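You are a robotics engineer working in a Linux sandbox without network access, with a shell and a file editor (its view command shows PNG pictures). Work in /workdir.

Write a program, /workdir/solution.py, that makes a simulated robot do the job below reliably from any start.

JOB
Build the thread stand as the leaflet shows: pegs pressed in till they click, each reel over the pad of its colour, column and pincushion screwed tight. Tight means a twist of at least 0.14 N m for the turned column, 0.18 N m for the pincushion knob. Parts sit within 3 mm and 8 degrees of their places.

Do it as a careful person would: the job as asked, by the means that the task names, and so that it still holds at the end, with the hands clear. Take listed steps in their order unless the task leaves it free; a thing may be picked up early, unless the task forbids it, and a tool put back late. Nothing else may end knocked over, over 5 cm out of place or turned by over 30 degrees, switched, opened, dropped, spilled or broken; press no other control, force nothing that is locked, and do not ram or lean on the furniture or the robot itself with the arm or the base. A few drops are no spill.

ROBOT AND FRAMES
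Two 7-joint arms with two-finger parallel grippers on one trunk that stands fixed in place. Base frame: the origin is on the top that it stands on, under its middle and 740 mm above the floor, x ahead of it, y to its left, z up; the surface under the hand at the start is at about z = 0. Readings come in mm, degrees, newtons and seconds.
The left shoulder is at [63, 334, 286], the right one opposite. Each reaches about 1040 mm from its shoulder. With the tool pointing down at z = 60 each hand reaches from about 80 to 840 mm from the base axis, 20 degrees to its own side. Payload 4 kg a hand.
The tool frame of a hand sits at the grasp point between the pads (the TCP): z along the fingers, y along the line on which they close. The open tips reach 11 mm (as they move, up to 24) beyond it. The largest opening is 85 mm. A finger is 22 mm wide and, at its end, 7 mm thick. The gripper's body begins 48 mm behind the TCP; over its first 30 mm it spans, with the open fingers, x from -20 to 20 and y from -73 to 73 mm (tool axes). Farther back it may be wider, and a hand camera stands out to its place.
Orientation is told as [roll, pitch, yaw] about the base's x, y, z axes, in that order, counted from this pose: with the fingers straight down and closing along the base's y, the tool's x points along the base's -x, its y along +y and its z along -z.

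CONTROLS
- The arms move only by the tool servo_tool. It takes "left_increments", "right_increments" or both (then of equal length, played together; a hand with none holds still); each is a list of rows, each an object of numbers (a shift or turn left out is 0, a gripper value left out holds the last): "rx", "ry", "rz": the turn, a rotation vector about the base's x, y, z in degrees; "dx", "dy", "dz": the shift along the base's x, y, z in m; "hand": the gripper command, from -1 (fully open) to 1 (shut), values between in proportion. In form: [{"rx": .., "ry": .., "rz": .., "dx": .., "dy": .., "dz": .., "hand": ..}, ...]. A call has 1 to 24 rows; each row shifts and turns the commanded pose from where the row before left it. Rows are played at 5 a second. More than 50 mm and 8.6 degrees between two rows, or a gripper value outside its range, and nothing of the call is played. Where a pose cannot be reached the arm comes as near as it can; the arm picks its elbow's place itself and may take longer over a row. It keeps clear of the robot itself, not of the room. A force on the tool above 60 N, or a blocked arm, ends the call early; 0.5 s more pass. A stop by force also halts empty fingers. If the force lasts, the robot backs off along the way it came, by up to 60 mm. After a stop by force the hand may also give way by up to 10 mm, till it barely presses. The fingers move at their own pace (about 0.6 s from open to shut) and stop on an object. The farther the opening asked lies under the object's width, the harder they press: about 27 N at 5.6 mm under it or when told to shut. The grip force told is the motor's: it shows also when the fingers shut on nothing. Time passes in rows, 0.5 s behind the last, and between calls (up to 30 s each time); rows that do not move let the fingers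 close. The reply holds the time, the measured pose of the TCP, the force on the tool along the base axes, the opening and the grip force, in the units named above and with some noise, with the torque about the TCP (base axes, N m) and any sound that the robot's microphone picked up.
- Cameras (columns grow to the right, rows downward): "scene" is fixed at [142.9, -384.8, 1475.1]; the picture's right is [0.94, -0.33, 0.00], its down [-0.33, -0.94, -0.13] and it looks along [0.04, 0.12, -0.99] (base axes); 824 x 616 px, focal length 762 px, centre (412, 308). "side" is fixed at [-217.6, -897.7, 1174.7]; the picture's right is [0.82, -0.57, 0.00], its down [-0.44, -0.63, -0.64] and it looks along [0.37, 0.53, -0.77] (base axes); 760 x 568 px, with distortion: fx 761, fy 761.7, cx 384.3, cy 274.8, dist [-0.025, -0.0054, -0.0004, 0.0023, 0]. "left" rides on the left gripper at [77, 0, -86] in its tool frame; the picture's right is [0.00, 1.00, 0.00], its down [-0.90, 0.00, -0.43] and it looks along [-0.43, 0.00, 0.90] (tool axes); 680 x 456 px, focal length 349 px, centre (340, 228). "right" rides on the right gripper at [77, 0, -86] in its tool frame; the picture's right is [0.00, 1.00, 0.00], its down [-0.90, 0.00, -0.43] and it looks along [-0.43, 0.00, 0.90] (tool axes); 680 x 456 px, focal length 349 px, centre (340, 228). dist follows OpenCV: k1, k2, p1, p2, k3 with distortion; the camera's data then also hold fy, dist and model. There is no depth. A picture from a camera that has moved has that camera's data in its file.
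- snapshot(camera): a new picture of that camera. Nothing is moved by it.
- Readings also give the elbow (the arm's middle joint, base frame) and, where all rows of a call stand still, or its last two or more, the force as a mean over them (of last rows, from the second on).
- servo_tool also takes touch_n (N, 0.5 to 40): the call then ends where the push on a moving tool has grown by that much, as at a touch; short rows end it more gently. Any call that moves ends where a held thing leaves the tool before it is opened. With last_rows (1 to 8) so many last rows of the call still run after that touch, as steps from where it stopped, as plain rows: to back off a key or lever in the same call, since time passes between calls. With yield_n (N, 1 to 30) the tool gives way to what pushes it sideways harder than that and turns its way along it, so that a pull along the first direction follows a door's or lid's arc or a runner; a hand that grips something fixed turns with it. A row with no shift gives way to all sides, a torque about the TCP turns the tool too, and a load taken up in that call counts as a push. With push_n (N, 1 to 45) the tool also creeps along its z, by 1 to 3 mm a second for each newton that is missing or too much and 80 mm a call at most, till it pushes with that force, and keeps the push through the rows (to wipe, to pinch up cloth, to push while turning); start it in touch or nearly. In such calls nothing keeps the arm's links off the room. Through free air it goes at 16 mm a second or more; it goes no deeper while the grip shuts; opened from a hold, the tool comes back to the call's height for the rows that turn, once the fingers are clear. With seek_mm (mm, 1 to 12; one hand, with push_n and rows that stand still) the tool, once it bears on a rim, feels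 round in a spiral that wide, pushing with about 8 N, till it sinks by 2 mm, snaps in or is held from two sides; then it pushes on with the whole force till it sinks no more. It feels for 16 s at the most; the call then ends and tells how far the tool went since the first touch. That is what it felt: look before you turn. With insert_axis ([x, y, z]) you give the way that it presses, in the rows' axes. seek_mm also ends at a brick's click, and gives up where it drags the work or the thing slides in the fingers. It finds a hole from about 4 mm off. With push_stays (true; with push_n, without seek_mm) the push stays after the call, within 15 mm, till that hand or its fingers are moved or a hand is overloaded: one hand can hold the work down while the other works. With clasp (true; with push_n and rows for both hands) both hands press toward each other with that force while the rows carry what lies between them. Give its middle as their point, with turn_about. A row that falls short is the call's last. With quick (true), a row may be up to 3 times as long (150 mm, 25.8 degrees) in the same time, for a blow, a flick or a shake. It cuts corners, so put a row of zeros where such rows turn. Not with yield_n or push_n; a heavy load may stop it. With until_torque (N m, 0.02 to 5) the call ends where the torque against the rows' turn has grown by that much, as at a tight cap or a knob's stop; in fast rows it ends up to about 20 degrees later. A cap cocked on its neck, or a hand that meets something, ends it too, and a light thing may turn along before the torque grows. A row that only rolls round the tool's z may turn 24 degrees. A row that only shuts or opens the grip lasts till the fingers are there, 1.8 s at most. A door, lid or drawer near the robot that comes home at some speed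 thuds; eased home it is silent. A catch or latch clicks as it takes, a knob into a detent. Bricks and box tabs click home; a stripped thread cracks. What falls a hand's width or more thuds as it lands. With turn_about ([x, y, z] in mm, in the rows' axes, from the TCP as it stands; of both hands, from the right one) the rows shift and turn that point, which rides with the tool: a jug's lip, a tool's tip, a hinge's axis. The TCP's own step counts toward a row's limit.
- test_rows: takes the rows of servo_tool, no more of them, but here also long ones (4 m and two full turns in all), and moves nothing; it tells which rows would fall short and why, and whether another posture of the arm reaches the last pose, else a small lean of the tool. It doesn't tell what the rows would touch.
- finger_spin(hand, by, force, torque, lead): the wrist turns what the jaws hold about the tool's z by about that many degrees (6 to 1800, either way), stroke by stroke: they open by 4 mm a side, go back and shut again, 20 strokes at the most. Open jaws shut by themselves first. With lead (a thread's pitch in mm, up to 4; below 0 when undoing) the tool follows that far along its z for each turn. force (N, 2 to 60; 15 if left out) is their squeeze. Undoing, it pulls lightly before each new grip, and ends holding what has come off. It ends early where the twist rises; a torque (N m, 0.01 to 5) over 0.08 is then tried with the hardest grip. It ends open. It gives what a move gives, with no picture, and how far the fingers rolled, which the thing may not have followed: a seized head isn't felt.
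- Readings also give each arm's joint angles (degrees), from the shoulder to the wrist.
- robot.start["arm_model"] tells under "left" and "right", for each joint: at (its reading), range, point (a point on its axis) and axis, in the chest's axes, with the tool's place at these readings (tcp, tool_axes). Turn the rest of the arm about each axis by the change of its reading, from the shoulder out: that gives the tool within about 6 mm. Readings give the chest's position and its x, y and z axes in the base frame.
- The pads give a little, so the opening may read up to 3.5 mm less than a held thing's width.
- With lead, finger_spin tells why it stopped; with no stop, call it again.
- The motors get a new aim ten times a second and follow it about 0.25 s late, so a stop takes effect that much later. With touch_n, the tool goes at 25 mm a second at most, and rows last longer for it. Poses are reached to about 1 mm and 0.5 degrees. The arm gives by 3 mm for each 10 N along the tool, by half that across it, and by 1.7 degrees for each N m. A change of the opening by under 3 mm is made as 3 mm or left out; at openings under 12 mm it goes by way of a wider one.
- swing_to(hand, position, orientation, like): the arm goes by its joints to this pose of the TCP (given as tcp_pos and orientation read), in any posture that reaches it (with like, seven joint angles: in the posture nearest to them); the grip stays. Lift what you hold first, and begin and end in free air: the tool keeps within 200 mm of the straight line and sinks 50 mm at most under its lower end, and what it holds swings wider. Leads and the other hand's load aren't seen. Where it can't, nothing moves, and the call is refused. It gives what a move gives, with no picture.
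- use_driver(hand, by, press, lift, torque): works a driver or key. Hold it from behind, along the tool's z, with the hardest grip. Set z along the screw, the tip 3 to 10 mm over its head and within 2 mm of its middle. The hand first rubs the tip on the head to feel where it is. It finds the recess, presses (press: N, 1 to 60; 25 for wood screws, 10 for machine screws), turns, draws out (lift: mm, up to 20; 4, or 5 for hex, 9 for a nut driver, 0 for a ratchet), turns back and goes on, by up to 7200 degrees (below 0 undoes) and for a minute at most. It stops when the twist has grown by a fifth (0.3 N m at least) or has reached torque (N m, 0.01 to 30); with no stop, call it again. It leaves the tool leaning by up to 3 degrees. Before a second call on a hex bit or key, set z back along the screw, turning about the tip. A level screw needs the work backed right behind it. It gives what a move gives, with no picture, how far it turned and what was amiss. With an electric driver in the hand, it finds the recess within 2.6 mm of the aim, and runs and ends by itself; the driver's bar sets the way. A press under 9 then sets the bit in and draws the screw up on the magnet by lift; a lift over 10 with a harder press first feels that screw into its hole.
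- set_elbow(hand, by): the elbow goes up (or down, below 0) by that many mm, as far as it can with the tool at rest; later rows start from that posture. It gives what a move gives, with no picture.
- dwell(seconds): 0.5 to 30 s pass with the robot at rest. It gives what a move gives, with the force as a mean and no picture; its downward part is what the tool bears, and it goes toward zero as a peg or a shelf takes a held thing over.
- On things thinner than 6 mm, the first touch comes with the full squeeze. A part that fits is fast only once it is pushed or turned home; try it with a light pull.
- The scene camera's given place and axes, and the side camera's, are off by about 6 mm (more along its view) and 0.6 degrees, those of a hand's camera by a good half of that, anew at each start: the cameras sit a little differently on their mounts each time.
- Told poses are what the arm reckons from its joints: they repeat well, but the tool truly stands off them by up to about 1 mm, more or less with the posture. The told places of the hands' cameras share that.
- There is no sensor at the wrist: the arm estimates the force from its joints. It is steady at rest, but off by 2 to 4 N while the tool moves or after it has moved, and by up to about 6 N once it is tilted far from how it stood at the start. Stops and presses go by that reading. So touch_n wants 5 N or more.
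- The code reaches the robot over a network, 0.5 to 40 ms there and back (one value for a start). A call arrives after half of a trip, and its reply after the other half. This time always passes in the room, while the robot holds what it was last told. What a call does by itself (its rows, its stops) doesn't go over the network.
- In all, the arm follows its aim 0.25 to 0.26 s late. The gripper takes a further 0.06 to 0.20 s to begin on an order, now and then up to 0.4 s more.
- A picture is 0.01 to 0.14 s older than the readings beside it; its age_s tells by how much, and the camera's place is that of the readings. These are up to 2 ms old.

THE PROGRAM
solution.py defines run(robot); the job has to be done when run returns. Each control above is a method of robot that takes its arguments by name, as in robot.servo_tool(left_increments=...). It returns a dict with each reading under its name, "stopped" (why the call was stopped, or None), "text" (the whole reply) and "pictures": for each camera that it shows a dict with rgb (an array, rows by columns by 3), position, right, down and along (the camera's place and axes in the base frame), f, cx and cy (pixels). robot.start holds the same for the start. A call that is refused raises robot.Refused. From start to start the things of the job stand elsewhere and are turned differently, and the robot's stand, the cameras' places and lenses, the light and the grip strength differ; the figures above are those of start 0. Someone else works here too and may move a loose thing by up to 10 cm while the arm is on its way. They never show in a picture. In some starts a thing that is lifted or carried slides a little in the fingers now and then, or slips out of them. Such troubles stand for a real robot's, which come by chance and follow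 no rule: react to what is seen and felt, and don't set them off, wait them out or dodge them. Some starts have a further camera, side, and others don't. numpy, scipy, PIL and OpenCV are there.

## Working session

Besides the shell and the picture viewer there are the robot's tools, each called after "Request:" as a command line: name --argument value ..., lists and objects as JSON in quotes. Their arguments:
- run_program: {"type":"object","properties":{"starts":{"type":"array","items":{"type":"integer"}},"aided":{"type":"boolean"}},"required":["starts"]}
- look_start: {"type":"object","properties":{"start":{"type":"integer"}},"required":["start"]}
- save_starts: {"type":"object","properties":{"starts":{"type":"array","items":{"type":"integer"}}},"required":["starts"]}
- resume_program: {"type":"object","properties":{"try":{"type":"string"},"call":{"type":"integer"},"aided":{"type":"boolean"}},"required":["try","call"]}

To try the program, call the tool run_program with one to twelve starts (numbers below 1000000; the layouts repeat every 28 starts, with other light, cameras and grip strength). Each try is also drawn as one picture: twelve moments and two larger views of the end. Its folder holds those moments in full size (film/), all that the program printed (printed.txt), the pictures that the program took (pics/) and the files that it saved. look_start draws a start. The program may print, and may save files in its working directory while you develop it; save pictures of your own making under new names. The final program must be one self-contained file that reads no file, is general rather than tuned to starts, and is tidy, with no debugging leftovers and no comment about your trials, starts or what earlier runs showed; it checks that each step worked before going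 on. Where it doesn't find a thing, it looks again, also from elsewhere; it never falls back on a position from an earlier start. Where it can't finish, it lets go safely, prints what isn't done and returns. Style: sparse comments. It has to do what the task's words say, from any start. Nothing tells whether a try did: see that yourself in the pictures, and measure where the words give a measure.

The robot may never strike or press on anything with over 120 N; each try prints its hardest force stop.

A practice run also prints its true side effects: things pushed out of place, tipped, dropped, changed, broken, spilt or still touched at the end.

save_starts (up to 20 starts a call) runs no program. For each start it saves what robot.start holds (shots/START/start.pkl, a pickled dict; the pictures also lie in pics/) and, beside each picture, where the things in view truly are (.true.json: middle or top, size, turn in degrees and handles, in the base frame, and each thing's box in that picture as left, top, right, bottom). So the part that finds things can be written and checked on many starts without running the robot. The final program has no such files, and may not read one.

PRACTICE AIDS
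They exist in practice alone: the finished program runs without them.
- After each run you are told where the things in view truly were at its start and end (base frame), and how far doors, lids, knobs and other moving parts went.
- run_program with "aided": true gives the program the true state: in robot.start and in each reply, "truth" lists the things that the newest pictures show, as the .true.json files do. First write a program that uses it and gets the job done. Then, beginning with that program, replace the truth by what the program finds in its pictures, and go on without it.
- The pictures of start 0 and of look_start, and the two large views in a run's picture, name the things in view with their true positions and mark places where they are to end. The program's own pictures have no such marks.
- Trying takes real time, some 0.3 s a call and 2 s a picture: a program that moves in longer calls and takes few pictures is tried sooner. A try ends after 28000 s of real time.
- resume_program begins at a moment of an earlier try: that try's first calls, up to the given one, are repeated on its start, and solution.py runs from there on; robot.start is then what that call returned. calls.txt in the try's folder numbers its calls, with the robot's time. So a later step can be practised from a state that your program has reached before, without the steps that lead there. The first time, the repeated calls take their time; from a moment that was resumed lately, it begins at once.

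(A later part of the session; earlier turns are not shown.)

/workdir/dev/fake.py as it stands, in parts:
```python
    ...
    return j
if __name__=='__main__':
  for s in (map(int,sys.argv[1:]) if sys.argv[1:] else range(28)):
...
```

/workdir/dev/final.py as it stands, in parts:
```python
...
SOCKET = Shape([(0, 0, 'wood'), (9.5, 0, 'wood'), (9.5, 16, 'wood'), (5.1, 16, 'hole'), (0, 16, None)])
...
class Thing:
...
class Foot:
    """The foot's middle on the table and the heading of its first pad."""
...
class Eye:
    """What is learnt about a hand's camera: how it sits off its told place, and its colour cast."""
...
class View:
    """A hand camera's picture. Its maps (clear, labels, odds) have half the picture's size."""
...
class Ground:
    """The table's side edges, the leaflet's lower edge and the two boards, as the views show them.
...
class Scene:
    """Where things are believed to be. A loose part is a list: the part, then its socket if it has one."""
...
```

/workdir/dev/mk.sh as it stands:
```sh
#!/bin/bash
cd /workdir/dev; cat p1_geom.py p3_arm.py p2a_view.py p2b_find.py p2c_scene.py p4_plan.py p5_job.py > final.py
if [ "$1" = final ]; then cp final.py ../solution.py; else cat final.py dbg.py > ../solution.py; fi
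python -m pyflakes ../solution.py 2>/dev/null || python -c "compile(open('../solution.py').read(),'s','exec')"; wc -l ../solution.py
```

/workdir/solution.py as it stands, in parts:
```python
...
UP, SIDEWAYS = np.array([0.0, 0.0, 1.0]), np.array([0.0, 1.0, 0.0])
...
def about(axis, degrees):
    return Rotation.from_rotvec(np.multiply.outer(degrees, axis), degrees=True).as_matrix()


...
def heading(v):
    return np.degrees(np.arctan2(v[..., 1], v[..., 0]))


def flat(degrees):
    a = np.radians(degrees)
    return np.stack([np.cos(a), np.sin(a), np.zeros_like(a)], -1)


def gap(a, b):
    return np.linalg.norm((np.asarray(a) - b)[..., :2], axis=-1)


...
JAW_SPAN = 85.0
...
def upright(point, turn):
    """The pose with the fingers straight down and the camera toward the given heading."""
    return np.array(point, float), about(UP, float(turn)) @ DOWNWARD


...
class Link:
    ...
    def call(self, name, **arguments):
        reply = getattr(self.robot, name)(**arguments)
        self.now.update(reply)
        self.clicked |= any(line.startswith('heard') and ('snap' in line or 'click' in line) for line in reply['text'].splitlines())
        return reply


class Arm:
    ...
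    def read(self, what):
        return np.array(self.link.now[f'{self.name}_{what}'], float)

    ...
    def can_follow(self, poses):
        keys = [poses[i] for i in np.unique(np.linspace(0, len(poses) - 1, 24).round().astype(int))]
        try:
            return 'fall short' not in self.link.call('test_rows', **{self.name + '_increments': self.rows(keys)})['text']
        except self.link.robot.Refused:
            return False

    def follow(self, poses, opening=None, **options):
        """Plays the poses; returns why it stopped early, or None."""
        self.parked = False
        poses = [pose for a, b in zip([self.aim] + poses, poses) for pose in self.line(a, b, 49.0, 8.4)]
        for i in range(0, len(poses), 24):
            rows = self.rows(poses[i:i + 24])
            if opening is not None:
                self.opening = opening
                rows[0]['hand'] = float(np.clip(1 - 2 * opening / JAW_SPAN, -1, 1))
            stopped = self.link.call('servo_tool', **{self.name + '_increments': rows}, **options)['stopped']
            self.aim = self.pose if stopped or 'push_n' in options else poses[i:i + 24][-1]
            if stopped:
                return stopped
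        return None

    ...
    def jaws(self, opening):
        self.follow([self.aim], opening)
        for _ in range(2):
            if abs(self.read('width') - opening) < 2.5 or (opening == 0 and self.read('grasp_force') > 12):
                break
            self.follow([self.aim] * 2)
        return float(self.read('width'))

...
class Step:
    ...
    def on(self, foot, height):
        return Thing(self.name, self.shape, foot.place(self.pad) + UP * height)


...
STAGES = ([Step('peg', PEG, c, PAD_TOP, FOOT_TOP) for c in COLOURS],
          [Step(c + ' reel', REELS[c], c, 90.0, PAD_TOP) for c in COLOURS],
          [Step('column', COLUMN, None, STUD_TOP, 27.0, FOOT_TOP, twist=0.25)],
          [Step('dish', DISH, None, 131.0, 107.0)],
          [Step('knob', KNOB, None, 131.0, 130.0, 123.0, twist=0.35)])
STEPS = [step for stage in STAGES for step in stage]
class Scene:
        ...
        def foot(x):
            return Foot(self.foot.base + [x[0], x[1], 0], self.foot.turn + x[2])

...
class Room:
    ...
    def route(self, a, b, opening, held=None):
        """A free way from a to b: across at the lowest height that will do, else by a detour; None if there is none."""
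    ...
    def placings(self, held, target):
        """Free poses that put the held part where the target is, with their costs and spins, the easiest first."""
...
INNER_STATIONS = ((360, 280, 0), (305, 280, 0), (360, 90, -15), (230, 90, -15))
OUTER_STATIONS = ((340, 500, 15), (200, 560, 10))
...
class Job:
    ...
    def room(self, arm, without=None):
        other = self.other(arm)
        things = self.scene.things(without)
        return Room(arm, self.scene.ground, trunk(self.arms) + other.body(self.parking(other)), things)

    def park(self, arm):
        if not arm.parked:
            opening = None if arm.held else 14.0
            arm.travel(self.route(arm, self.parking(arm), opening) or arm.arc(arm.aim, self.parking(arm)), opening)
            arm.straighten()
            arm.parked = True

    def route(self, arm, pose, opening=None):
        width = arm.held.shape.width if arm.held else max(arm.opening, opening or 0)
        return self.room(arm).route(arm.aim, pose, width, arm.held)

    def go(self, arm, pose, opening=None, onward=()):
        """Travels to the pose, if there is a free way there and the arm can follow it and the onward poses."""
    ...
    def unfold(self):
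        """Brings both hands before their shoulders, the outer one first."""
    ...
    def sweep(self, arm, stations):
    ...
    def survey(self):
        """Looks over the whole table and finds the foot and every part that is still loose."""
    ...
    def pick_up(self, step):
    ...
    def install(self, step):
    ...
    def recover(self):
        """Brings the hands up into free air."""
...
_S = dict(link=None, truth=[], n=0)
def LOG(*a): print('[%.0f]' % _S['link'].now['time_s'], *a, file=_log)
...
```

```bash
cd /workdir/dev; cp -r /workdir/dev /workdir/dev_bak1 2>/dev/null; cat > collect.py <<'E'

# ---- data collection
_rng = np.random.default_rng()
def _around(job, point):
    views = []
    for arm in sorted(job.arms, key=lambda arm: abs(gap(point, arm.shoulder) - 420)):
        outward = heading(point - arm.shoulder)
        for roll, height in ((0, 200), (-75, 170), (75, 170)):
            for out in (10, 45, 80):
                if len(views) < 3 and job.go(arm, upright(point * [1, 1, 0] + out * flat(outward) + UP * height, outward + roll), JAW_SPAN):
                    views.append(job.look(arm)); views[-1].truth = _S['truth']; break
    return views
def _pack(v, job):
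    pic = {k: x for k, x in v.picture.items() if k != 'rgb'}
    return dict(pic=pic, png=cv2.imencode('.png', v.rgb)[1], hand='left' if v.eye is job.eyes[job.arms[0]] else 'right', pose=v.pose, opening=v.opening, clear=np.packbits(v.clear), truth=v.truth)
def _record(job, tag, dropped):
    job.recover(); views = []; sc = job.scene
    look = job.look
    def lk(arm):
        v = look(arm); v.truth = _S['truth']; return v
    job.look = lk
    for arm in job.arms:
        if arm.aim[0][2] < 260: job.park(arm)
    job.surveys = 0
    for arm in job.arms: views += job.sweep(arm, INNER_STATIONS[::-1])
    for arm, wall in zip(job.arms, (sc.ground.left, -sc.ground.right)):
        views += job.sweep(arm, [(x, min(y, wall - 140), turn) for x, y, turn in OUTER_STATIONS if wall > 560])
    wide = len(views)
    views += _around(job, sc.foot.base)
    if tag != 'reels': views += _around(job, np.mean([s.base for s in _S['sockets']], 0) + [25, 0, 0])
    job.look = look
    pickle.dump(dict(views=[_pack(v, job) for v in views], wide=wide, foot=(sc.foot.base, sc.foot.turn), mounted={STEPS.index(s): h for s, h in sc.mounted.items()},
                     sockets=[s.base for s in _S['sockets']], ground=dict(sc.ground.__dict__), dropped=dropped,
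                     eyes={a.name: dict(job.eyes[a].__dict__) for a in job.arms}), open(tag + '.pkl', 'wb'))
def _drop(job, step, where):
    arm, target = job.pick_up(step)
    width = arm.held.shape.width; tail = [arm.aim] * 2
    if where > 0:
        for _, spin, pose in job.room(arm).placings(arm.held, step.on(job.scene.foot, step.rest)):
            poses = job.route(arm, (pose[0] + UP * (step.entry - step.rest + 25), pose[1]))
            if poses:
                k = int(np.clip(where * len(poses), 1, len(poses) - 1)); 
                rows = arm.rows(poses[:k + 3][:24]); rows[min(k, len(rows) - 1)]['hand'] = 1 - 2 * (width + 7) / 85
                job.link.call('servo_tool', **{arm.name + '_increments': rows}); arm.aim = arm.pose; tail = None
                break
    if tail:
        pose = arm.aim[0] + UP * 15 + _rng.normal(size=3) * 1.5, about(flat(_rng.random() * 360), _rng.uniform(0, 4)) @ arm.aim[1]
        arm.follow([pose, pose], width + 7)
    arm.opening = width + 7; arm.held = None; arm.follow([arm.aim] * 3)
    LOG('DROP', step, where, arm.pose[0])
    return step.name, where, arm.pose[0]
def _build(job):
    job.unfold(); job.survey(); _S['sockets'] = [p[1] for p in job.scene.loose if len(p) > 1]
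    for tag, steps, keep in (('pegs', STAGES[0], 2), ('reels', STAGES[1], 0), ('rest', STEPS[10:], 0)):
        steps = list(steps); dropped = []
        if tag != 'rest': _rng.shuffle(steps)
        for i, step in enumerate(steps):
            try:
                if i < keep: job.install(step)
                else: dropped.append(_drop(job, step, 0 if _rng.random() < .35 else _rng.uniform(.2, 1)))
            except (Trouble, GiveUp, job.link.robot.Refused) as e:
                LOG('skip', step, e); job.recover()
                for arm in job.arms:
                    if arm.held: arm.jaws(arm.held.shape.width + 10); arm.held = None
        try: _record(job, tag, dropped)
        except Trouble as e: LOG('no record', e)
Job.build = _build
E
./mk.sh; cat collect.py >> ../solution.py; python -c "compile(open('../solution.py').read(),'s','exec')"
```

```text
1766 ../solution.py
```

Request:
run_program --starts '[88,89,90,91,92,93,94,95,96,97,98,99]' --aided true

```text
start 88: the program ran to its end; ended at 574 s after 398 calls; force stops 0; side effects: none; picture: runs/015_start88/film.png
truly, at the start (base frame, mm): thread stand foot middle [220.0, -20.0, 18.0], turned -80.0 degrees; red cotton reel middle [277.0, 312.0, 31.0], turned 158.0 degrees; yellow cotton reel middle [161.0, 318.0, 31.0], turned -161.0 degrees; green cotton reel middle [336.0, 183.0, 31.0], turned -154.0 degrees; blue cotton reel middle [66.0, 160.0, 23.0], turned 40.0 degrees; white cotton reel middle [225.0, 369.0, 31.0], turned 37.0 degrees; pin dish middle [265.0, -439.0, 13.0], turned 142.0 degrees; wooden peg middle [175.0, -180.0, 42.0], turned -90.0 degrees; wooden peg middle [175.0, -230.0, 42.0], turned -90.0 degrees; wooden peg middle [175.0, -280.0, 42.0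], turned -90.0 degrees; wooden peg middle [175.0, -330.0, 42.0], turned -90.0 degrees; wooden peg middle [175.0, -380.0, 42.0], turned -90.0 degrees; turned column middle [250.0, -180.0, 63.0], turned -90.0 degrees; pincushion knob middle [313.0, -280.0, 33.0], turned 94.0 degrees; thread stand leaflet middle [531.0, 81.0, 133.0], turned -89.0 degrees; reel board middle [280.0, 250.0, 9.0], turned -90.0 degrees
truly, at the end (base frame, mm): thread stand foot middle [220.0, -20.0, 18.0], turned -80.0 degrees; red cotton reel middle [166.0, 61.0, 16.0], turned -76.0 degrees; yellow cotton reel middle [111.0, 293.0, 15.0], turned -30.0 degrees; green cotton reel middle [338.0, 182.0, 31.0], turned -151.0 degrees; blue cotton reel middle [93.0, 109.0, 16.0], turned 32.0 degrees; white cotton reel middle [253.0, 152.0, 24.0], turned -76.0 degrees; pin dish middle [262.0, -443.0, 13.0], turned 143.0 degrees; wooden peg middle [166.0, -30.0, 56.0], turned -87.0 degrees; wooden peg middle [213.0, -74.0, 56.0], turned -92.0 degrees; wooden peg middle [213.0, -279.0, 20.0], turned -75.0 degrees; wooden peg middle [425.0, -63.0, 4.0], turned -12.0 degrees; wooden peg middle [303.0, -165.0, 12.0], turned -155.0 degrees; turned column middle [348.0, 72.0, 12.0], turned -129.0 degrees; pincushion knob middle [284.0, -296.0, 28.0], turned 109.0 degrees; reel board middle [280.0, 250.0, 9.0], turned -90.0 degrees; thread stand board middle [281.0, -279.0, 12.0], turned -90.0 degrees
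Not done: peg in the red pad, peg in the yellow pad, peg in the green pad, peg in the blue pad, peg in the white pad, red reel, yellow reel, green reel, blue reel, white reel, column, dish, knob.
sim 574 s, real 669 s

start 89: the program ran to its end; ended at 542 s after 363 calls; force stops 0; side effects: none; picture: runs/015_start89/film.png
truly, at the start (base frame, mm): thread stand foot middle [339.0, -171.0, 18.0], turned -163.0 degrees; red cotton reel middle [302.0, 199.0, 31.0], turned -96.0 degrees; yellow cotton reel middle [201.0, 218.0, 31.0], turned 123.0 degrees; green cotton reel middle [381.0, -2.0, 31.0], turned 180.0 degrees; blue cotton reel middle [146.0, 23.0, 23.0], turned -19.0 degrees; white cotton reel middle [157.0, 107.0, 15.0], turned 102.0 degrees; pin dish middle [319.0, -536.0, 16.0], turned -178.0 degrees; wooden peg middle [225.0, -330.0, 42.0], turned -90.0 degrees; wooden peg middle [225.0, -380.0, 42.0], turned -90.0 degrees; wooden peg middle [225.0, -430.0, 42.0], turned -90.0 degrees; wooden peg middle [225.0, -480.0, 42.0], turned -90.0 degrees; wooden peg middle [225.0, -530.0, 42.0], turned -90.0 degrees; turned column middle [300.0, -330.0, 63.0], turned -90.0 degrees; pincushion knob middle [394.0, -352.0, 33.0], turned 75.0 degrees; thread stand leaflet middle [596.0, -88.0, 133.0], turned -96.0 degrees; thread stand board middle [330.0, -430.0, 12.0], turned -90.0 degrees
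truly, at the end (base frame, mm): thread stand foot middle [339.0, -171.0, 18.0], turned -163.0 degrees; red cotton reel middle [248.0, 119.0, 31.0], turned -95.0 degrees; yellow cotton reel middle [174.0, 48.0, 16.0], turned -46.0 degrees; green cotton reel middle [349.0, -314.0, 24.0], turned 50.0 degrees; blue cotton reel middle [84.0, 66.0, 16.0], turned -85.0 degrees; white cotton reel middle [151.0, 147.0, 16.0], turned -82.0 degrees; pin dish middle [325.0, -491.0, 16.0], turned -174.0 degrees; wooden peg middle [323.0, -119.0, 56.0], turned -103.0 degrees; wooden peg middle [384.0, -204.0, 56.0], turned -67.0 degrees; wooden peg middle [309.0, -359.0, 12.0], turned -69.0 degrees; wooden peg middle [320.0, -172.0, 33.0], turned -107.0 degrees; wooden peg middle [267.0, -390.0, 12.0], turned -10.0 degrees; turned column middle [245.0, -234.0, 13.0], turned -110.0 degrees; pincushion knob middle [344.0, -151.0, 45.0], turned 105.0 degrees; thread stand board middle [330.0, -428.0, 12.0], turned -90.0 degrees; reel board middle [330.0, 100.0, 9.0], turned -90.0 degrees
Not done: peg in the red pad, peg in the yellow pad, peg in the green pad, peg in the blue pad, peg in the white pad, red reel, yellow reel, green reel, blue reel, white reel, column, dish, knob.
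sim 542 s, real 639 s

start 90: the program ran to its end; ended at 585 s after 373 calls; force stops 0; side effects: none; picture: runs/015_start90/film.png
truly, at the start (base frame, mm): thread stand foot middle [281.0, -112.0, 18.0], turned 113.0 degrees; red cotton reel middle [327.0, 174.0, 31.0], turned 12.0 degrees; yellow cotton reel middle [176.0, 276.0, 31.0], turned 14.0 degrees; green cotton reel middle [236.0, 327.0, 15.0], turned -178.0 degrees; blue cotton reel middle [74.0, 85.0, 23.0], turned 47.0 degrees; white cotton reel middle [179.0, 192.0, 31.0], turned -81.0 degrees; pin dish middle [265.0, -458.0, 16.0], turned -90.0 degrees; wooden peg middle [175.0, -280.0, 42.0], turned -90.0 degrees; wooden peg middle [175.0, -330.0, 42.0], turned -90.0 degrees; wooden peg middle [175.0, -380.0, 42.0], turned -90.0 degrees; wooden peg middle [175.0, -430.0, 42.0], turned -90.0 degrees; wooden peg middle [175.0, -480.0, 42.0], turned -90.0 degrees; turned column middle [250.0, -280.0, 63.0], turned -90.0 degrees; pincushion knob middle [336.0, -319.0, 33.0], turned 147.0 degrees; thread stand leaflet middle [539.0, -82.0, 133.0], turned -91.0 degrees; reel board middle [280.0, 150.0, 9.0], turned -90.0 degrees
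truly, at the end (base frame, mm): thread stand foot middle [281.0, -112.0, 18.0], turned 113.0 degrees; red cotton reel middle [338.0, -99.0, 56.0], turned -11.0 degrees; yellow cotton reel middle [195.0, 188.0, 24.0], turned 50.0 degrees; green cotton reel middle [266.0, 127.0, 24.0], turned -144.0 degrees; blue cotton reel middle [190.0, -50.0, 23.0], turned 23.0 degrees; white cotton reel middle [102.0, 50.0, 16.0], turned -69.0 degrees; pin dish middle [344.0, -201.0, 27.0], turned -43.0 degrees; wooden peg middle [253.0, -159.0, 56.0], turned 178.0 degrees; wooden peg middle [318.0, -153.0, 56.0], turned -138.0 degrees; wooden peg middle [178.0, -384.0, 42.0], turned -106.0 degrees; wooden peg middle [54.0, -475.0, 4.0], turned -143.0 degrees; wooden peg middle [195.0, -450.0, 20.0], turned -15.0 degrees; turned column middle [284.0, -223.0, 23.0], turned -11.0 degrees; pincushion knob middle [281.0, -112.0, 48.0], turned 175.0 degrees; thread stand board middle [282.0, -381.0, 12.0], turned -90.0 degrees; reel board middle [280.0, 150.0, 9.0], turned -90.0 degrees
Not done: peg in the red pad, peg in the yellow pad, peg in the green pad, peg in the blue pad, peg in the white pad, red reel, yellow reel, green reel, blue reel, white reel, column, dish, knob.
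sim 585 s, real 703 s

start 91: the program ran to its end; ended at 549 s after 367 calls; force stops 0; side effects: none; picture: runs/015_start91/film.png
truly, at the start (base frame, mm): thread stand foot middle [275.0, -112.0, 18.0], turned 134.0 degrees; red cotton reel middle [343.0, 169.0, 31.0], turned -71.0 degrees; yellow cotton reel middle [98.0, 139.0, 23.0], turned -43.0 degrees; green cotton reel middle [237.0, 217.0, 31.0], turned 41.0 degrees; blue cotton reel middle [114.0, 30.0, 23.0], turned 114.0 degrees; white cotton reel middle [199.0, 320.0, 15.0], turned 4.0 degrees; pin dish middle [265.0, -458.0, 16.0], turned -90.0 degrees; wooden peg middle [175.0, -280.0, 42.0], turned -90.0 degrees; wooden peg middle [175.0, -330.0, 42.0], turned -90.0 degrees; wooden peg middle [175.0, -380.0, 42.0], turned -90.0 degrees; wooden peg middle [175.0, -430.0, 42.0], turned -90.0 degrees; wooden peg middle [175.0, -480.0, 42.0], turned -90.0 degrees; turned column middle [250.0, -280.0, 63.0], turned -90.0 degrees; pincushion knob middle [340.0, -312.0, 33.0], turned 49.0 degrees; thread stand leaflet middle [557.0, -145.0, 133.0], turned -88.0 degrees; reel board middle [280.0, 150.0, 9.0], turned -90.0 degrees
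truly, at the end (base frame, mm): thread stand foot middle [275.0, -112.0, 18.0], turned 134.0 degrees; red cotton reel middle [328.0, -67.0, 56.0], turned -117.0 degrees; yellow cotton reel middle [74.0, 90.0, 16.0], turned -90.0 degrees; green cotton reel middle [263.0, 254.0, 24.0], turned -35.0 degrees; blue cotton reel middle [159.0, -11.0, 16.0], turned 141.0 degrees; white cotton reel middle [266.0, -3.0, 16.0], turned 99.0 degrees; pin dish middle [261.0, -194.0, 47.0], turned -8.0 degrees; wooden peg middle [251.0, -63.0, 56.0], turned -77.0 degrees; wooden peg middle [265.0, -166.0, 56.0], turned -154.0 degrees; wooden peg middle [284.0, -269.0, 12.0], turned -129.0 degrees; wooden peg middle [185.0, -464.0, 12.0], turned 76.0 degrees; wooden peg middle [174.0, -476.0, 42.0], turned -76.0 degrees; turned column middle [338.0, -190.0, 21.0], turned 98.0 degrees; pincushion knob middle [282.0, -71.0, 55.0], turned -74.0 degrees; thread stand board middle [279.0, -378.0, 12.0], turned -91.0 degrees; reel board middle [280.0, 150.0, 9.0], turned -90.0 degrees
Not done: peg in the red pad, peg in the yellow pad, peg in the green pad, peg in the blue pad, peg in the white pad, red reel, yellow reel, green reel, blue reel, white reel, column, dish, knob.
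sim 549 s, real 654 s

start 92: the program ran to its end; ended at 540 s after 365 calls; force stops 0; side effects: none; picture: runs/015_start92/film.png
truly, at the start (base frame, mm): thread stand foot middle [354.0, -163.0, 18.0], turned 156.0 degrees; red cotton reel middle [313.0, 184.0, 31.0], turned -131.0 degrees; yellow cotton reel middle [141.0, 199.0, 23.0], turned -152.0 degrees; green cotton reel middle [406.0, 3.0, 31.0], turned 84.0 degrees; blue cotton reel middle [159.0, 34.0, 15.0], turned 90.0 degrees; white cotton reel middle [211.0, 167.0, 31.0], turned -108.0 degrees; pin dish middle [300.0, -586.0, 14.0], turned 173.0 degrees; wooden peg middle [225.0, -330.0, 42.0], turned -90.0 degrees; wooden peg middle [225.0, -380.0, 42.0], turned -90.0 degrees; wooden peg middle [225.0, -430.0, 42.0], turned -90.0 degrees; wooden peg middle [225.0, -480.0, 42.0], turned -90.0 degrees; wooden peg middle [225.0, -530.0, 42.0], turned -90.0 degrees; turned column middle [300.0, -330.0, 63.0], turned -90.0 degrees; pincushion knob middle [414.0, -495.0, 33.0], turned -160.0 degrees; thread stand leaflet middle [592.0, -95.0, 133.0], turned -90.0 degrees; thread stand board middle [330.0, -430.0, 12.0], turned -90.0 degrees
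truly, at the end (base frame, mm): thread stand foot middle [354.0, -163.0, 18.0], turned 156.0 degrees; red cotton reel middle [252.0, 146.0, 31.0], turned -132.0 degrees; yellow cotton reel middle [164.0, 199.0, 23.0], turned -151.0 degrees; green cotton reel middle [406.0, 1.0, 31.0], turned 99.0 degrees; blue cotton reel middle [172.0, -85.0, 16.0], turned 96.0 degrees; white cotton reel middle [361.0, -62.0, 23.0], turned -154.0 degrees; pin dish middle [339.0, -367.0, 20.0], turned -140.0 degrees; wooden peg middle [306.0, -190.0, 56.0], turned -101.0 degrees; wooden peg middle [377.0, -113.0, 56.0], turned -88.0 degrees; wooden peg middle [182.0, -427.0, 9.0], turned -92.0 degrees; wooden peg middle [179.0, -153.0, 4.0], turned -9.0 degrees; wooden peg middle [366.0, -311.0, 12.0], turned -55.0 degrees; turned column middle [340.0, -95.0, 36.0], turned -163.0 degrees; pincushion knob middle [386.0, -466.0, 28.0], turned -140.0 degrees; thread stand board middle [330.0, -429.0, 12.0], turned -90.0 degrees; reel board middle [330.0, 100.0, 9.0], turned -90.0 degrees
Not done: peg in the red pad, peg in the yellow pad, peg in the green pad, peg in the blue pad, peg in the white pad, red reel, yellow reel, green reel, blue reel, white reel, column, dish, knob.
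sim 540 s, real 632 s

start 93: the program ran to its end; ended at 543 s after 362 calls; force stops 0; side effects: none; picture: runs/015_start93/film.png
truly, at the start (base frame, mm): thread stand foot middle [297.0, -69.0, 18.0], turned -84.0 degrees; red cotton reel middle [415.0, 126.0, 31.0], turned -25.0 degrees; yellow cotton reel middle [151.0, 241.0, 23.0], turned 99.0 degrees; green cotton reel middle [367.0, 195.0, 31.0], turned 147.0 degrees; blue cotton reel middle [151.0, 108.0, 23.0], turned -80.0 degrees; white cotton reel middle [206.0, 196.0, 31.0], turned 57.0 degrees; pin dish middle [315.0, -408.0, 16.0], turned -90.0 degrees; wooden peg middle [225.0, -230.0, 42.0], turned -90.0 degrees; wooden peg middle [225.0, -280.0, 42.0], turned -90.0 degrees; wooden peg middle [225.0, -330.0, 42.0], turned -90.0 degrees; wooden peg middle [225.0, -380.0, 42.0], turned -90.0 degrees; wooden peg middle [225.0, -430.0, 42.0], turned -90.0 degrees; turned column middle [300.0, -230.0, 63.0], turned -90.0 degrees; pincushion knob middle [373.0, -274.0, 33.0], turned -179.0 degrees; thread stand leaflet middle [589.0, -50.0, 133.0], turned -92.0 degrees; thread stand board middle [330.0, -330.0, 12.0], turned -90.0 degrees
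truly, at the end (base frame, mm): thread stand foot middle [297.0, -69.0, 18.0], turned -84.0 degrees; red cotton reel middle [415.0, 125.0, 31.0], turned -18.0 degrees; yellow cotton reel middle [214.0, 129.0, 31.0], turned 118.0 degrees; green cotton reel middle [346.0, -92.0, 56.0], turned 159.0 degrees; blue cotton reel middle [210.0, 70.0, 31.0], turned -62.0 degrees; white cotton reel middle [319.0, 22.0, 16.0], turned -99.0 degrees; pin dish middle [347.0, -306.0, 34.0], turned 134.0 degrees; wooden peg middle [242.0, -75.0, 56.0], turned -87.0 degrees; wooden peg middle [275.0, -19.0, 56.0], turned -87.0 degrees; wooden peg middle [444.0, -161.0, 4.0], turned -14.0 degrees; wooden peg middle [253.0, -169.0, 8.0], turned 2.0 degrees; wooden peg middle [338.0, -33.0, 57.0], turned -26.0 degrees; turned column middle [289.0, -213.0, 63.0], turned -95.0 degrees; pincushion knob middle [383.0, -279.0, 33.0], turned -175.0 degrees; thread stand board middle [330.0, -329.0, 12.0], turned -90.0 degrees; reel board middle [330.0, 200.0, 9.0], turned -90.0 degrees
Not done: peg in the red pad, peg in the yellow pad, peg in the green pad, peg in the blue pad, peg in the white pad, red reel, yellow reel, green reel, blue reel, white reel, column, dish, knob.
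sim 543 s, real 650 s

start 94: the program ran to its end; ended at 536 s after 370 calls; force stops 0; side effects: none; picture: runs/015_start94/film.png
truly, at the start (base frame, mm): thread stand foot middle [232.0, 253.0, 18.0], turned -180.0 degrees; red cotton reel middle [279.0, 529.0, 31.0], turned -8.0 degrees; yellow cotton reel middle [51.0, 611.0, 15.0], turned -97.0 degrees; green cotton reel middle [260.0, 635.0, 31.0], turned -19.0 degrees; blue cotton reel middle [11.0, 534.0, 23.0], turned -46.0 degrees; white cotton reel middle [164.0, 523.0, 31.0], turned 116.0 degrees; pin dish middle [215.0, -108.0, 16.0], turned -90.0 degrees; wooden peg middle [125.0, 70.0, 42.0], turned -90.0 degrees; wooden peg middle [125.0, 20.0, 42.0], turned -90.0 degrees; wooden peg middle [125.0, -30.0, 42.0], turned -90.0 degrees; wooden peg middle [125.0, -80.0, 42.0], turned -90.0 degrees; wooden peg middle [125.0, -130.0, 42.0], turned -90.0 degrees; turned column middle [200.0, 70.0, 63.0], turned -90.0 degrees; pincushion knob middle [229.0, -13.0, 33.0], turned 151.0 degrees; thread stand leaflet middle [484.0, 240.0, 133.0], turned -89.0 degrees; reel board middle [224.0, 534.0, 9.0], turned -90.0 degrees
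truly, at the end (base frame, mm): thread stand foot middle [232.0, 253.0, 18.0], turned -180.0 degrees; red cotton reel middle [230.0, 371.0, 16.0], turned 35.0 degrees; yellow cotton reel middle [177.0, 491.0, 24.0], turned -178.0 degrees; green cotton reel middle [259.0, 635.0, 31.0], turned -11.0 degrees; blue cotton reel middle [138.0, 490.0, 31.0], turned -69.0 degrees; white cotton reel middle [163.0, 529.0, 31.0], turned 107.0 degrees; pin dish middle [217.0, -109.0, 16.0], turned -88.0 degrees; wooden peg middle [180.0, 269.0, 56.0], turned -80.0 degrees; wooden peg middle [265.0, 208.0, 56.0], turned -45.0 degrees; wooden peg middle [152.0, -9.0, 21.0], turned -20.0 degrees; wooden peg middle [24.0, -62.0, 4.0], turned 143.0 degrees; wooden peg middle [126.0, -132.0, 42.0], turned -71.0 degrees; turned column middle [216.0, 63.0, 63.0], turned -90.0 degrees; pincushion knob middle [227.0, -7.0, 33.0], turned 147.0 degrees; reel board middle [224.0, 534.0, 9.0], turned -90.0 degrees; thread stand board middle [230.0, -31.0, 12.0], turned -90.0 degrees
Not done: peg in the red pad, peg in the yellow pad, peg in the green pad, peg in the blue pad, peg in the white pad, red reel, yellow reel, green reel, blue reel, white reel, column, dish, knob.
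sim 536 s, real 676 s

start 95: the program ran to its end; ended at 592 s after 375 calls; force stops 0; side effects: none; picture: runs/015_start95/film.png
truly, at the start (base frame, mm): thread stand foot middle [267.0, -110.0, 18.0], turned -66.0 degrees; red cotton reel middle [237.0, 160.0, 31.0], turned 29.0 degrees; yellow cotton reel middle [122.0, 121.0, 23.0], turned 65.0 degrees; green cotton reel middle [307.0, 302.0, 23.0], turned -121.0 degrees; blue cotton reel middle [111.0, 42.0, 23.0], turned 178.0 degrees; white cotton reel middle [129.0, 239.0, 26.0], turned 124.0 degrees; pin dish middle [265.0, -458.0, 16.0], turned -90.0 degrees; wooden peg middle [175.0, -280.0, 42.0], turned -90.0 degrees; wooden peg middle [175.0, -330.0, 42.0], turned -90.0 degrees; wooden peg middle [175.0, -380.0, 42.0], turned -90.0 degrees; wooden peg middle [175.0, -430.0, 42.0], turned -90.0 degrees; wooden peg middle [175.0, -480.0, 42.0], turned -90.0 degrees; turned column middle [250.0, -280.0, 63.0], turned -90.0 degrees; pincushion knob middle [336.0, -366.0, 33.0], turned -110.0 degrees; thread stand leaflet middle [548.0, -94.0, 133.0], turned -86.0 degrees; thread stand board middle [280.0, -380.0, 12.0], turned -90.0 degrees
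truly, at the end (base frame, mm): thread stand foot middle [267.0, -110.0, 18.0], turned -66.0 degrees; red cotton reel middle [216.0, -132.0, 56.0], turned -22.0 degrees; yellow cotton reel middle [95.0, 0.0, 16.0], turned 146.0 degrees; green cotton reel middle [411.0, -61.0, 16.0], turned -70.0 degrees; blue cotton reel middle [295.0, -60.0, 56.0], turned 112.0 degrees; white cotton reel middle [217.0, 91.0, 24.0], turned -35.0 degrees; pin dish middle [258.0, -398.0, 20.0], turned -84.0 degrees; wooden peg middle [216.0, -132.0, 56.0], turned -101.0 degrees; wooden peg middle [272.0, -165.0, 56.0], turned -138.0 degrees; wooden peg middle [222.0, -161.0, 26.0], turned 106.0 degrees; wooden peg middle [410.0, -210.0, 4.0], turned -37.0 degrees; wooden peg middle [230.0, -69.0, 57.0], turned 4.0 degrees; turned column middle [250.0, -280.0, 63.0], turned -100.0 degrees; pincushion knob middle [329.0, -221.0, 22.0], turned -175.0 degrees; thread stand board middle [280.0, -380.0, 12.0], turned -90.0 degrees; reel board middle [280.0, 150.0, 9.0], turned -90.0 degrees
Not done: peg in the red pad, peg in the yellow pad, peg in the green pad, peg in the blue pad, peg in the white pad, red reel, yellow reel, green reel, blue reel, white reel, column, dish, knob.
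sim 592 s, real 708 s

start 96: the program ran to its end; ended at 529 s after 361 calls; force stops 0; side effects: none; picture: runs/015_start96/film.png
truly, at the start (base frame, mm): thread stand foot middle [357.0, -144.0, 18.0], turned -9.0 degrees; red cotton reel middle [296.0, 192.0, 31.0], turned -13.0 degrees; yellow cotton reel middle [269.0, 123.0, 31.0], turned -169.0 degrees; green cotton reel middle [371.0, 261.0, 23.0], turned 104.0 degrees; blue cotton reel middle [137.0, -9.0, 23.0], turned -25.0 degrees; white cotton reel middle [144.0, 205.0, 23.0], turned -14.0 degrees; pin dish middle [315.0, -508.0, 16.0], turned -90.0 degrees; wooden peg middle [225.0, -330.0, 42.0], turned -90.0 degrees; wooden peg middle [225.0, -380.0, 42.0], turned -90.0 degrees; wooden peg middle [225.0, -430.0, 42.0], turned -90.0 degrees; wooden peg middle [225.0, -480.0, 42.0], turned -90.0 degrees; wooden peg middle [225.0, -530.0, 42.0], turned -90.0 degrees; turned column middle [300.0, -330.0, 63.0], turned -90.0 degrees; pincushion knob middle [395.0, -335.0, 33.0], turned -107.0 degrees; thread stand leaflet middle [587.0, -214.0, 133.0], turned -92.0 degrees; thread stand board middle [330.0, -430.0, 12.0], turned -90.0 degrees
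truly, at the end (base frame, mm): thread stand foot middle [357.0, -144.0, 18.0], turned -9.0 degrees; red cotton reel middle [336.0, -147.0, 38.0], turned 7.0 degrees; yellow cotton reel middle [428.0, -224.0, 16.0], turned 165.0 degrees; green cotton reel middle [409.0, 304.0, 16.0], turned 138.0 degrees; blue cotton reel middle [222.0, -203.0, 16.0], turned -72.0 degrees; white cotton reel middle [241.0, 59.0, 31.0], turned -41.0 degrees; pin dish middle [316.0, -508.0, 16.0], turned -87.0 degrees; wooden peg middle [303.0, -153.0, 56.0], turned -88.0 degrees; wooden peg middle [349.0, -199.0, 56.0], turned -75.0 degrees; wooden peg middle [464.0, -269.0, 4.0], turned 133.0 degrees; wooden peg middle [241.0, -510.0, 21.0], turned -166.0 degrees; wooden peg middle [225.0, -529.0, 42.0], turned -75.0 degrees; turned column middle [314.0, -338.0, 21.0], turned -176.0 degrees; pincushion knob middle [374.0, -262.0, 20.0], turned -60.0 degrees; thread stand board middle [330.0, -429.0, 12.0], turned -90.0 degrees; reel board middle [330.0, 100.0, 9.0], turned -90.0 degrees
Not done: peg in the red pad, peg in the yellow pad, peg in the green pad, peg in the blue pad, peg in the white pad, red reel, yellow reel, green reel, blue reel, white reel, column, dish, knob.
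sim 530 s, real 650 s

start 97: the program ran to its end; ended at 532 s after 361 calls; force stops 0; side effects: none; picture: runs/015_start97/film.png
truly, at the start (base frame, mm): thread stand foot middle [330.0, -185.0, 18.0], turned -97.0 degrees; red cotton reel middle [338.0, 168.0, 31.0], turned 115.0 degrees; yellow cotton reel middle [149.0, 171.0, 23.0], turned 33.0 degrees; green cotton reel middle [383.0, -13.0, 31.0], turned -71.0 degrees; blue cotton reel middle [160.0, -1.0, 15.0], turned 97.0 degrees; white cotton reel middle [259.0, 214.0, 31.0], turned 95.0 degrees; pin dish middle [315.0, -508.0, 16.0], turned -90.0 degrees; wooden peg middle [225.0, -330.0, 42.0], turned -90.0 degrees; wooden peg middle [225.0, -380.0, 42.0], turned -90.0 degrees; wooden peg middle [225.0, -430.0, 42.0], turned -90.0 degrees; wooden peg middle [225.0, -480.0, 42.0], turned -90.0 degrees; wooden peg middle [225.0, -530.0, 42.0], turned -90.0 degrees; turned column middle [300.0, -330.0, 63.0], turned -90.0 degrees; pincushion knob middle [364.0, -385.0, 33.0], turned -52.0 degrees; thread stand leaflet middle [593.0, -155.0, 133.0], turned -90.0 degrees; thread stand board middle [330.0, -430.0, 12.0], turned -90.0 degrees
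truly, at the end (base frame, mm): thread stand foot middle [330.0, -185.0, 18.0], turned -97.0 degrees; red cotton reel middle [71.0, -11.0, 16.0], turned -17.0 degrees; yellow cotton reel middle [74.0, 163.0, 16.0], turned 95.0 degrees; green cotton reel middle [447.0, -109.0, 16.0], turned -11.0 degrees; blue cotton reel middle [156.0, 36.0, 16.0], turned -84.0 degrees; white cotton reel middle [382.0, -99.0, 16.0], turned 87.0 degrees; pin dish middle [331.0, -185.0, 120.0], turned -44.0 degrees; wooden peg middle [276.0, -179.0, 56.0], turned -95.0 degrees; wooden peg middle [320.0, -131.0, 56.0], turned -72.0 degrees; wooden peg middle [284.0, -298.0, 12.0], turned -14.0 degrees; wooden peg middle [243.0, -525.0, 12.0], turned -121.0 degrees; wooden peg middle [226.0, -531.0, 42.0], turned -113.0 degrees; turned column middle [330.0, -185.0, 82.0], turned -68.0 degrees; pincushion knob middle [345.0, -278.0, 29.0], turned -34.0 degrees; thread stand board middle [330.0, -429.0, 12.0], turned -90.0 degrees; reel board middle [330.0, 100.0, 9.0], turned -90.0 degrees
Not done: peg in the red pad, peg in the yellow pad, peg in the green pad, peg in the blue pad, peg in the white pad, red reel, yellow reel, green reel, blue reel, white reel, column, dish, knob.
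sim 532 s, real 653 s

start 98: the program ran to its end; ended at 511 s after 341 calls; force stops 0; side effects: none; picture: runs/015_start98/film.png
truly, at the start (base frame, mm): thread stand foot middle [280.0, -217.0, 18.0], turned -5.0 degrees; red cotton reel middle [301.0, -24.0, 31.0], turned 155.0 degrees; yellow cotton reel middle [214.0, 220.0, 16.0], turned 174.0 degrees; green cotton reel middle [240.0, 154.0, 31.0], turned 81.0 degrees; blue cotton reel middle [193.0, -74.0, 31.0], turned 11.0 degrees; white cotton reel middle [97.0, 158.0, 23.0], turned -175.0 degrees; pin dish middle [258.0, -575.0, 16.0], turned 27.0 degrees; wooden peg middle [175.0, -380.0, 42.0], turned -90.0 degrees; wooden peg middle [175.0, -430.0, 42.0], turned -90.0 degrees; wooden peg middle [175.0, -480.0, 42.0], turned -90.0 degrees; wooden peg middle [175.0, -530.0, 42.0], turned -90.0 degrees; wooden peg middle [175.0, -580.0, 42.0], turned -90.0 degrees; turned column middle [250.0, -380.0, 63.0], turned -90.0 degrees; pincushion knob middle [340.0, -433.0, 33.0], turned -139.0 degrees; thread stand leaflet middle [557.0, -210.0, 133.0], turned -91.0 degrees; reel board middle [280.0, 50.0, 9.0], turned -90.0 degrees
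truly, at the end (base frame, mm): thread stand foot middle [280.0, -217.0, 18.0], turned -5.0 degrees; red cotton reel middle [231.0, -107.0, 23.0], turned -61.0 degrees; yellow cotton reel middle [227.0, 218.0, 23.0], turned 41.0 degrees; green cotton reel middle [301.0, -8.0, 31.0], turned 80.0 degrees; blue cotton reel middle [265.0, -28.0, 31.0], turned 11.0 degrees; white cotton reel middle [153.0, 5.0, 31.0], turned 170.0 degrees; pin dish middle [282.0, -212.0, 43.0], turned 85.0 degrees; wooden peg middle [252.0, -170.0, 56.0], turned 161.0 degrees; wooden peg middle [331.0, -239.0, 56.0], turned -49.0 degrees; wooden peg middle [174.0, -481.0, 42.0], turned -73.0 degrees; wooden peg middle [338.0, -191.0, 26.0], turned -35.0 degrees; wooden peg middle [203.0, -342.0, 4.0], turned -90.0 degrees; turned column middle [249.0, -381.0, 63.0], turned -91.0 degrees; pincushion knob middle [338.0, -440.0, 33.0], turned -134.0 degrees; thread stand board middle [278.0, -481.0, 12.0], turned -90.0 degrees; reel board middle [280.0, 50.0, 9.0], turned -90.0 degrees
Not done: peg in the red pad, peg in the yellow pad, peg in the green pad, peg in the blue pad, peg in the white pad, red reel, yellow reel, green reel, blue reel, white reel, column, dish, knob.
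sim 510 s, real 635 s

start 99: the program ran to its end; ended at 575 s after 392 calls; force stops 0; side effects: none; picture: runs/015_start99/film.png
truly, at the start (base frame, mm): thread stand foot middle [303.0, -76.0, 18.0], turned -83.0 degrees; red cotton reel middle [299.0, 221.0, 31.0], turned -100.0 degrees; yellow cotton reel middle [192.0, 342.0, 31.0], turned 147.0 degrees; green cotton reel middle [351.0, 275.0, 31.0], turned -167.0 degrees; blue cotton reel middle [130.0, 206.0, 23.0], turned 169.0 degrees; white cotton reel middle [197.0, 216.0, 31.0], turned 112.0 degrees; pin dish middle [322.0, -365.0, 16.0], turned -95.0 degrees; wooden peg middle [225.0, -230.0, 42.0], turned -90.0 degrees; wooden peg middle [225.0, -280.0, 42.0], turned -90.0 degrees; wooden peg middle [225.0, -330.0, 42.0], turned -90.0 degrees; wooden peg middle [225.0, -380.0, 42.0], turned -90.0 degrees; wooden peg middle [225.0, -430.0, 42.0], turned -90.0 degrees; turned column middle [300.0, -230.0, 63.0], turned -90.0 degrees; pincushion knob middle [377.0, -252.0, 33.0], turned -72.0 degrees; thread stand leaflet middle [591.0, -180.0, 133.0], turned -91.0 degrees; reel board middle [322.0, 215.0, 9.0], turned -88.0 degrees
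truly, at the end (base frame, mm): thread stand foot middle [303.0, -76.0, 18.0], turned -83.0 degrees; red cotton reel middle [263.0, 9.0, 16.0], turned -65.0 degrees; yellow cotton reel middle [250.0, 116.0, 24.0], turned 137.0 degrees; green cotton reel middle [369.0, 196.0, 31.0], turned -161.0 degrees; blue cotton reel middle [161.0, 248.0, 16.0], turned 86.0 degrees; white cotton reel middle [210.0, 224.0, 31.0], turned 102.0 degrees; pin dish middle [368.0, -410.0, 16.0], turned -95.0 degrees; wooden peg middle [249.0, -83.0, 56.0], turned -90.0 degrees; wooden peg middle [352.0, -102.0, 56.0], turned -79.0 degrees; wooden peg middle [280.0, -26.0, 57.0], turned -101.0 degrees; wooden peg middle [248.0, -176.0, 34.0], turned -118.0 degrees; wooden peg middle [191.0, -405.0, 10.0], turned 65.0 degrees; turned column middle [258.0, -301.0, 21.0], turned 13.0 degrees; pincushion knob middle [345.0, -180.0, 25.0], turned -82.0 degrees; thread stand board middle [330.0, -330.0, 12.0], turned -90.0 degrees; reel board middle [322.0, 215.0, 9.0], turned -88.0 degrees
Not done: peg in the red pad, peg in the yellow pad, peg in the green pad, peg in the blue pad, peg in the white pad, red reel, yellow reel, green reel, blue reel, white reel, column, dish, knob.
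sim 575 s, real 667 s
```

```bash
cd /workdir/dev; cat > drops.py <<'E'
exec(open('lib.py').read())
def load(s, tag, run='015'):
    D = pickle.load(open(f'../runs/{run}_start{s}/{tag}.pkl', 'rb'))
    eyes = {}
    for h, d in D['eyes'].items(): eyes[h] = Eye(); eyes[h].__dict__.update(d)
    views = []
    for d in D['views']:
        v = View(dict(d['pic'], rgb=cv2.imdecode(d['png'], 1)), eyes[d['hand']], d['pose'], d['opening'], [])
        v.clear = np.unpackbits(d['clear']).reshape(v.clear.shape).astype(bool); v.truth = d['truth']; views.append(v)
    sc = Scene(); sc.ground = Ground.__new__(Ground); sc.ground.__dict__.update(D['ground']); sc.foot = Foot(*D['foot'])
    sc.mounted = {STEPS[i]: h for i, h in D['mounted'].items()}
    sc.sockets = [Thing('socket', SOCKET, b) for b in D['sockets']]
    T = []
    for v in views:
        for t in v.truth:
            if not any(t['name'] == u['name'] and np.linalg.norm(np.subtract(t['centre'], u['centre'])) < 4 for u in T): T.append(t)
    for t in T:
        n = t['name']; t['key'] = 'peg' if 'peg' in n else n.split()[0] + ' reel' if 'cotton' in n else next((k for k in ('column', 'dish', 'knob') if k in n), None)
    T = [t for t in T if t['key'] and not any(s.name == t['key'] and np.linalg.norm(s.on(sc.foot, h).middle - t['centre']) < 4 for s, h in sc.mounted.items())]
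    return sc, views, D['wide'], T, D['dropped']
TAGS = dict(pegs=lambda k: k == 'peg', reels=lambda k: 'reel' in k, rest=lambda k: k in ('column', 'dish', 'knob'))
if __name__ == '__main__':
    for tag in TAGS:
        for s in range(88, 100):
            try: sc, views, wide, T, dr = load(s, tag)
            except FileNotFoundError: print(s, tag, 'none'); continue
            print(s, len(views), wide, ' '.join('%s%s t%d%s' % (t['key'][:3], [int(c) for c in t['centre']], t['tilt'], '*' * int(gap(np.array(t['centre']), sc.foot.base) < 90)) for t in T if TAGS[tag](t['key'])).replace(', ', ','))
E
python drops.py
```

```text
88 18 12 peg[213,-279,20] t105 peg[425,-63,4] t90 peg[303,-165,12] t90
89 16 10 peg[309,-356,12] t90 peg[320,-172,33] t103* peg[267,-390,12] t90
90 16 10 peg[178,-384,42] t6 peg[54,-475,4] t90 peg[195,-450,20] t105
91 16 10 peg[284,-269,12] t90 peg[194,-465,17] t81 peg[174,-476,42] t0
92 16 10 peg[182,-427,9] t99 peg[179,-153,4] t90 peg[366,-311,12] t90
93 18 12 peg[444,-161,4] t90 peg[253,-169,8] t97 peg[338,-33,57] t0*
94 16 10 peg[152,-9,21] t106 peg[24,-62,4] t90 peg[125,-132,42] t1
95 16 10 peg[220,-146,37] t90* peg[410,-210,4] t90 peg[230,-69,57] t0*
96 16 10 peg[462,-267,4] t90 peg[241,-509,21] t105 peg[225,-529,42] t0
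97 16 10 peg[284,-298,12] t90 peg[248,-518,17] t81 peg[226,-531,42] t5
98 16 10 peg[174,-481,42] t0 peg[338,-191,26] t90* peg[203,-342,4] t90
99 18 12 peg[280,-26,57] t0* peg[248,-176,34] t0 peg[191,-405,10] t101
88 15 12 red[166,61,16] t90 yel[111,293,15] t90 gre[338,182,31] t0 blu[93,109,16] t90 whi[253,152,24] t90
89 13 10 red[248,119,31] t0 yel[174,48,16] t90 gre[349,-314,24] t90 blu[84,66,16] t90 whi[151,147,16] t90
90 13 10 red[338,-99,56] t0* yel[195,188,24] t90 gre[266,127,24] t90 blu[190,-50,23] t0 whi[102,50,16] t90
91 13 10 red[311,-75,56] t0* yel[74,90,16] t90 gre[263,254,24] t90 blu[159,-11,16] t90 whi[266,-3,16] t90
92 13 10 red[252,146,31] t0 yel[164,199,23] t0 gre[406,1,31] t0 blu[172,-85,16] t90 whi[361,-67,23] t0
93 15 12 red[415,125,31] t0 yel[214,129,31] t0 gre[346,-92,56] t0* blu[210,70,31] t0 whi[319,22,16] t90
94 13 10 red[230,371,16] t90 yel[177,491,24] t90 gre[259,635,31] t0 blu[138,490,31] t0 whi[163,529,31] t0
95 13 10 red[216,-132,56] t0* yel[95,0,16] t90 gre[411,-61,16] t90 blu[295,-60,56] t0* whi[217,91,24] t90
96 13 10 red[336,-147,38] t90* yel[428,-224,16] t90 gre[409,304,16] t90 blu[222,-203,16] t90 whi[241,59,31] t0
97 13 10 red[71,-11,16] t90 yel[74,163,16] t90 gre[447,-109,16] t90 blu[156,36,16] t90 whi[382,-98,16] t90
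98 13 10 red[231,-107,23] t180 yel[227,218,23] t0 gre[301,-8,31] t0 blu[265,-28,31] t0 whi[153,5,31] t0
99 15 12 red[263,9,16] t90 yel[250,116,24] t90 gre[369,196,31] t0 blu[161,248,16] t90 whi[210,224,31] t0
88 18 12 dis[262,-443,13] t6 col[348,72,12] t90 kno[284,-296,28] t77
89 16 10 dis[325,-491,16] t0 col[245,-234,13] t90 kno[344,-151,45] t68*
90 16 10 dis[344,-201,27] t24 col[284,-223,23] t86 kno[281,-112,48] t0*
91 16 10 dis[261,-194,47] t70* col[338,-190,21] t109 kno[282,-71,55] t150*
92 16 10 dis[339,-367,20] t5 col[340,-95,36] t102* kno[386,-466,28] t77
93 18 12 dis[347,-306,34] t147 col[289,-213,63] t22 kno[383,-279,33] t0
94 16 10 dis[217,-109,16] t0 col[216,63,63] t20 kno[227,-7,33] t0
95 16 10 dis[258,-398,20] t5 col[250,-280,63] t0 kno[329,-221,22] t73
96 16 10 dis[316,-508,16] t0 col[314,-338,21] t90 kno[374,-262,20] t77
97 16 10 dis[331,-185,120] t0* col[330,-185,82] t0* kno[345,-278,29] t21
98 16 10 dis[282,-212,43] t2* col[249,-381,63] t0 kno[338,-440,33] t0
99 18 12 dis[368,-410,16] t0 col[258,-301,21] t90 kno[345,-180,25] t0
```

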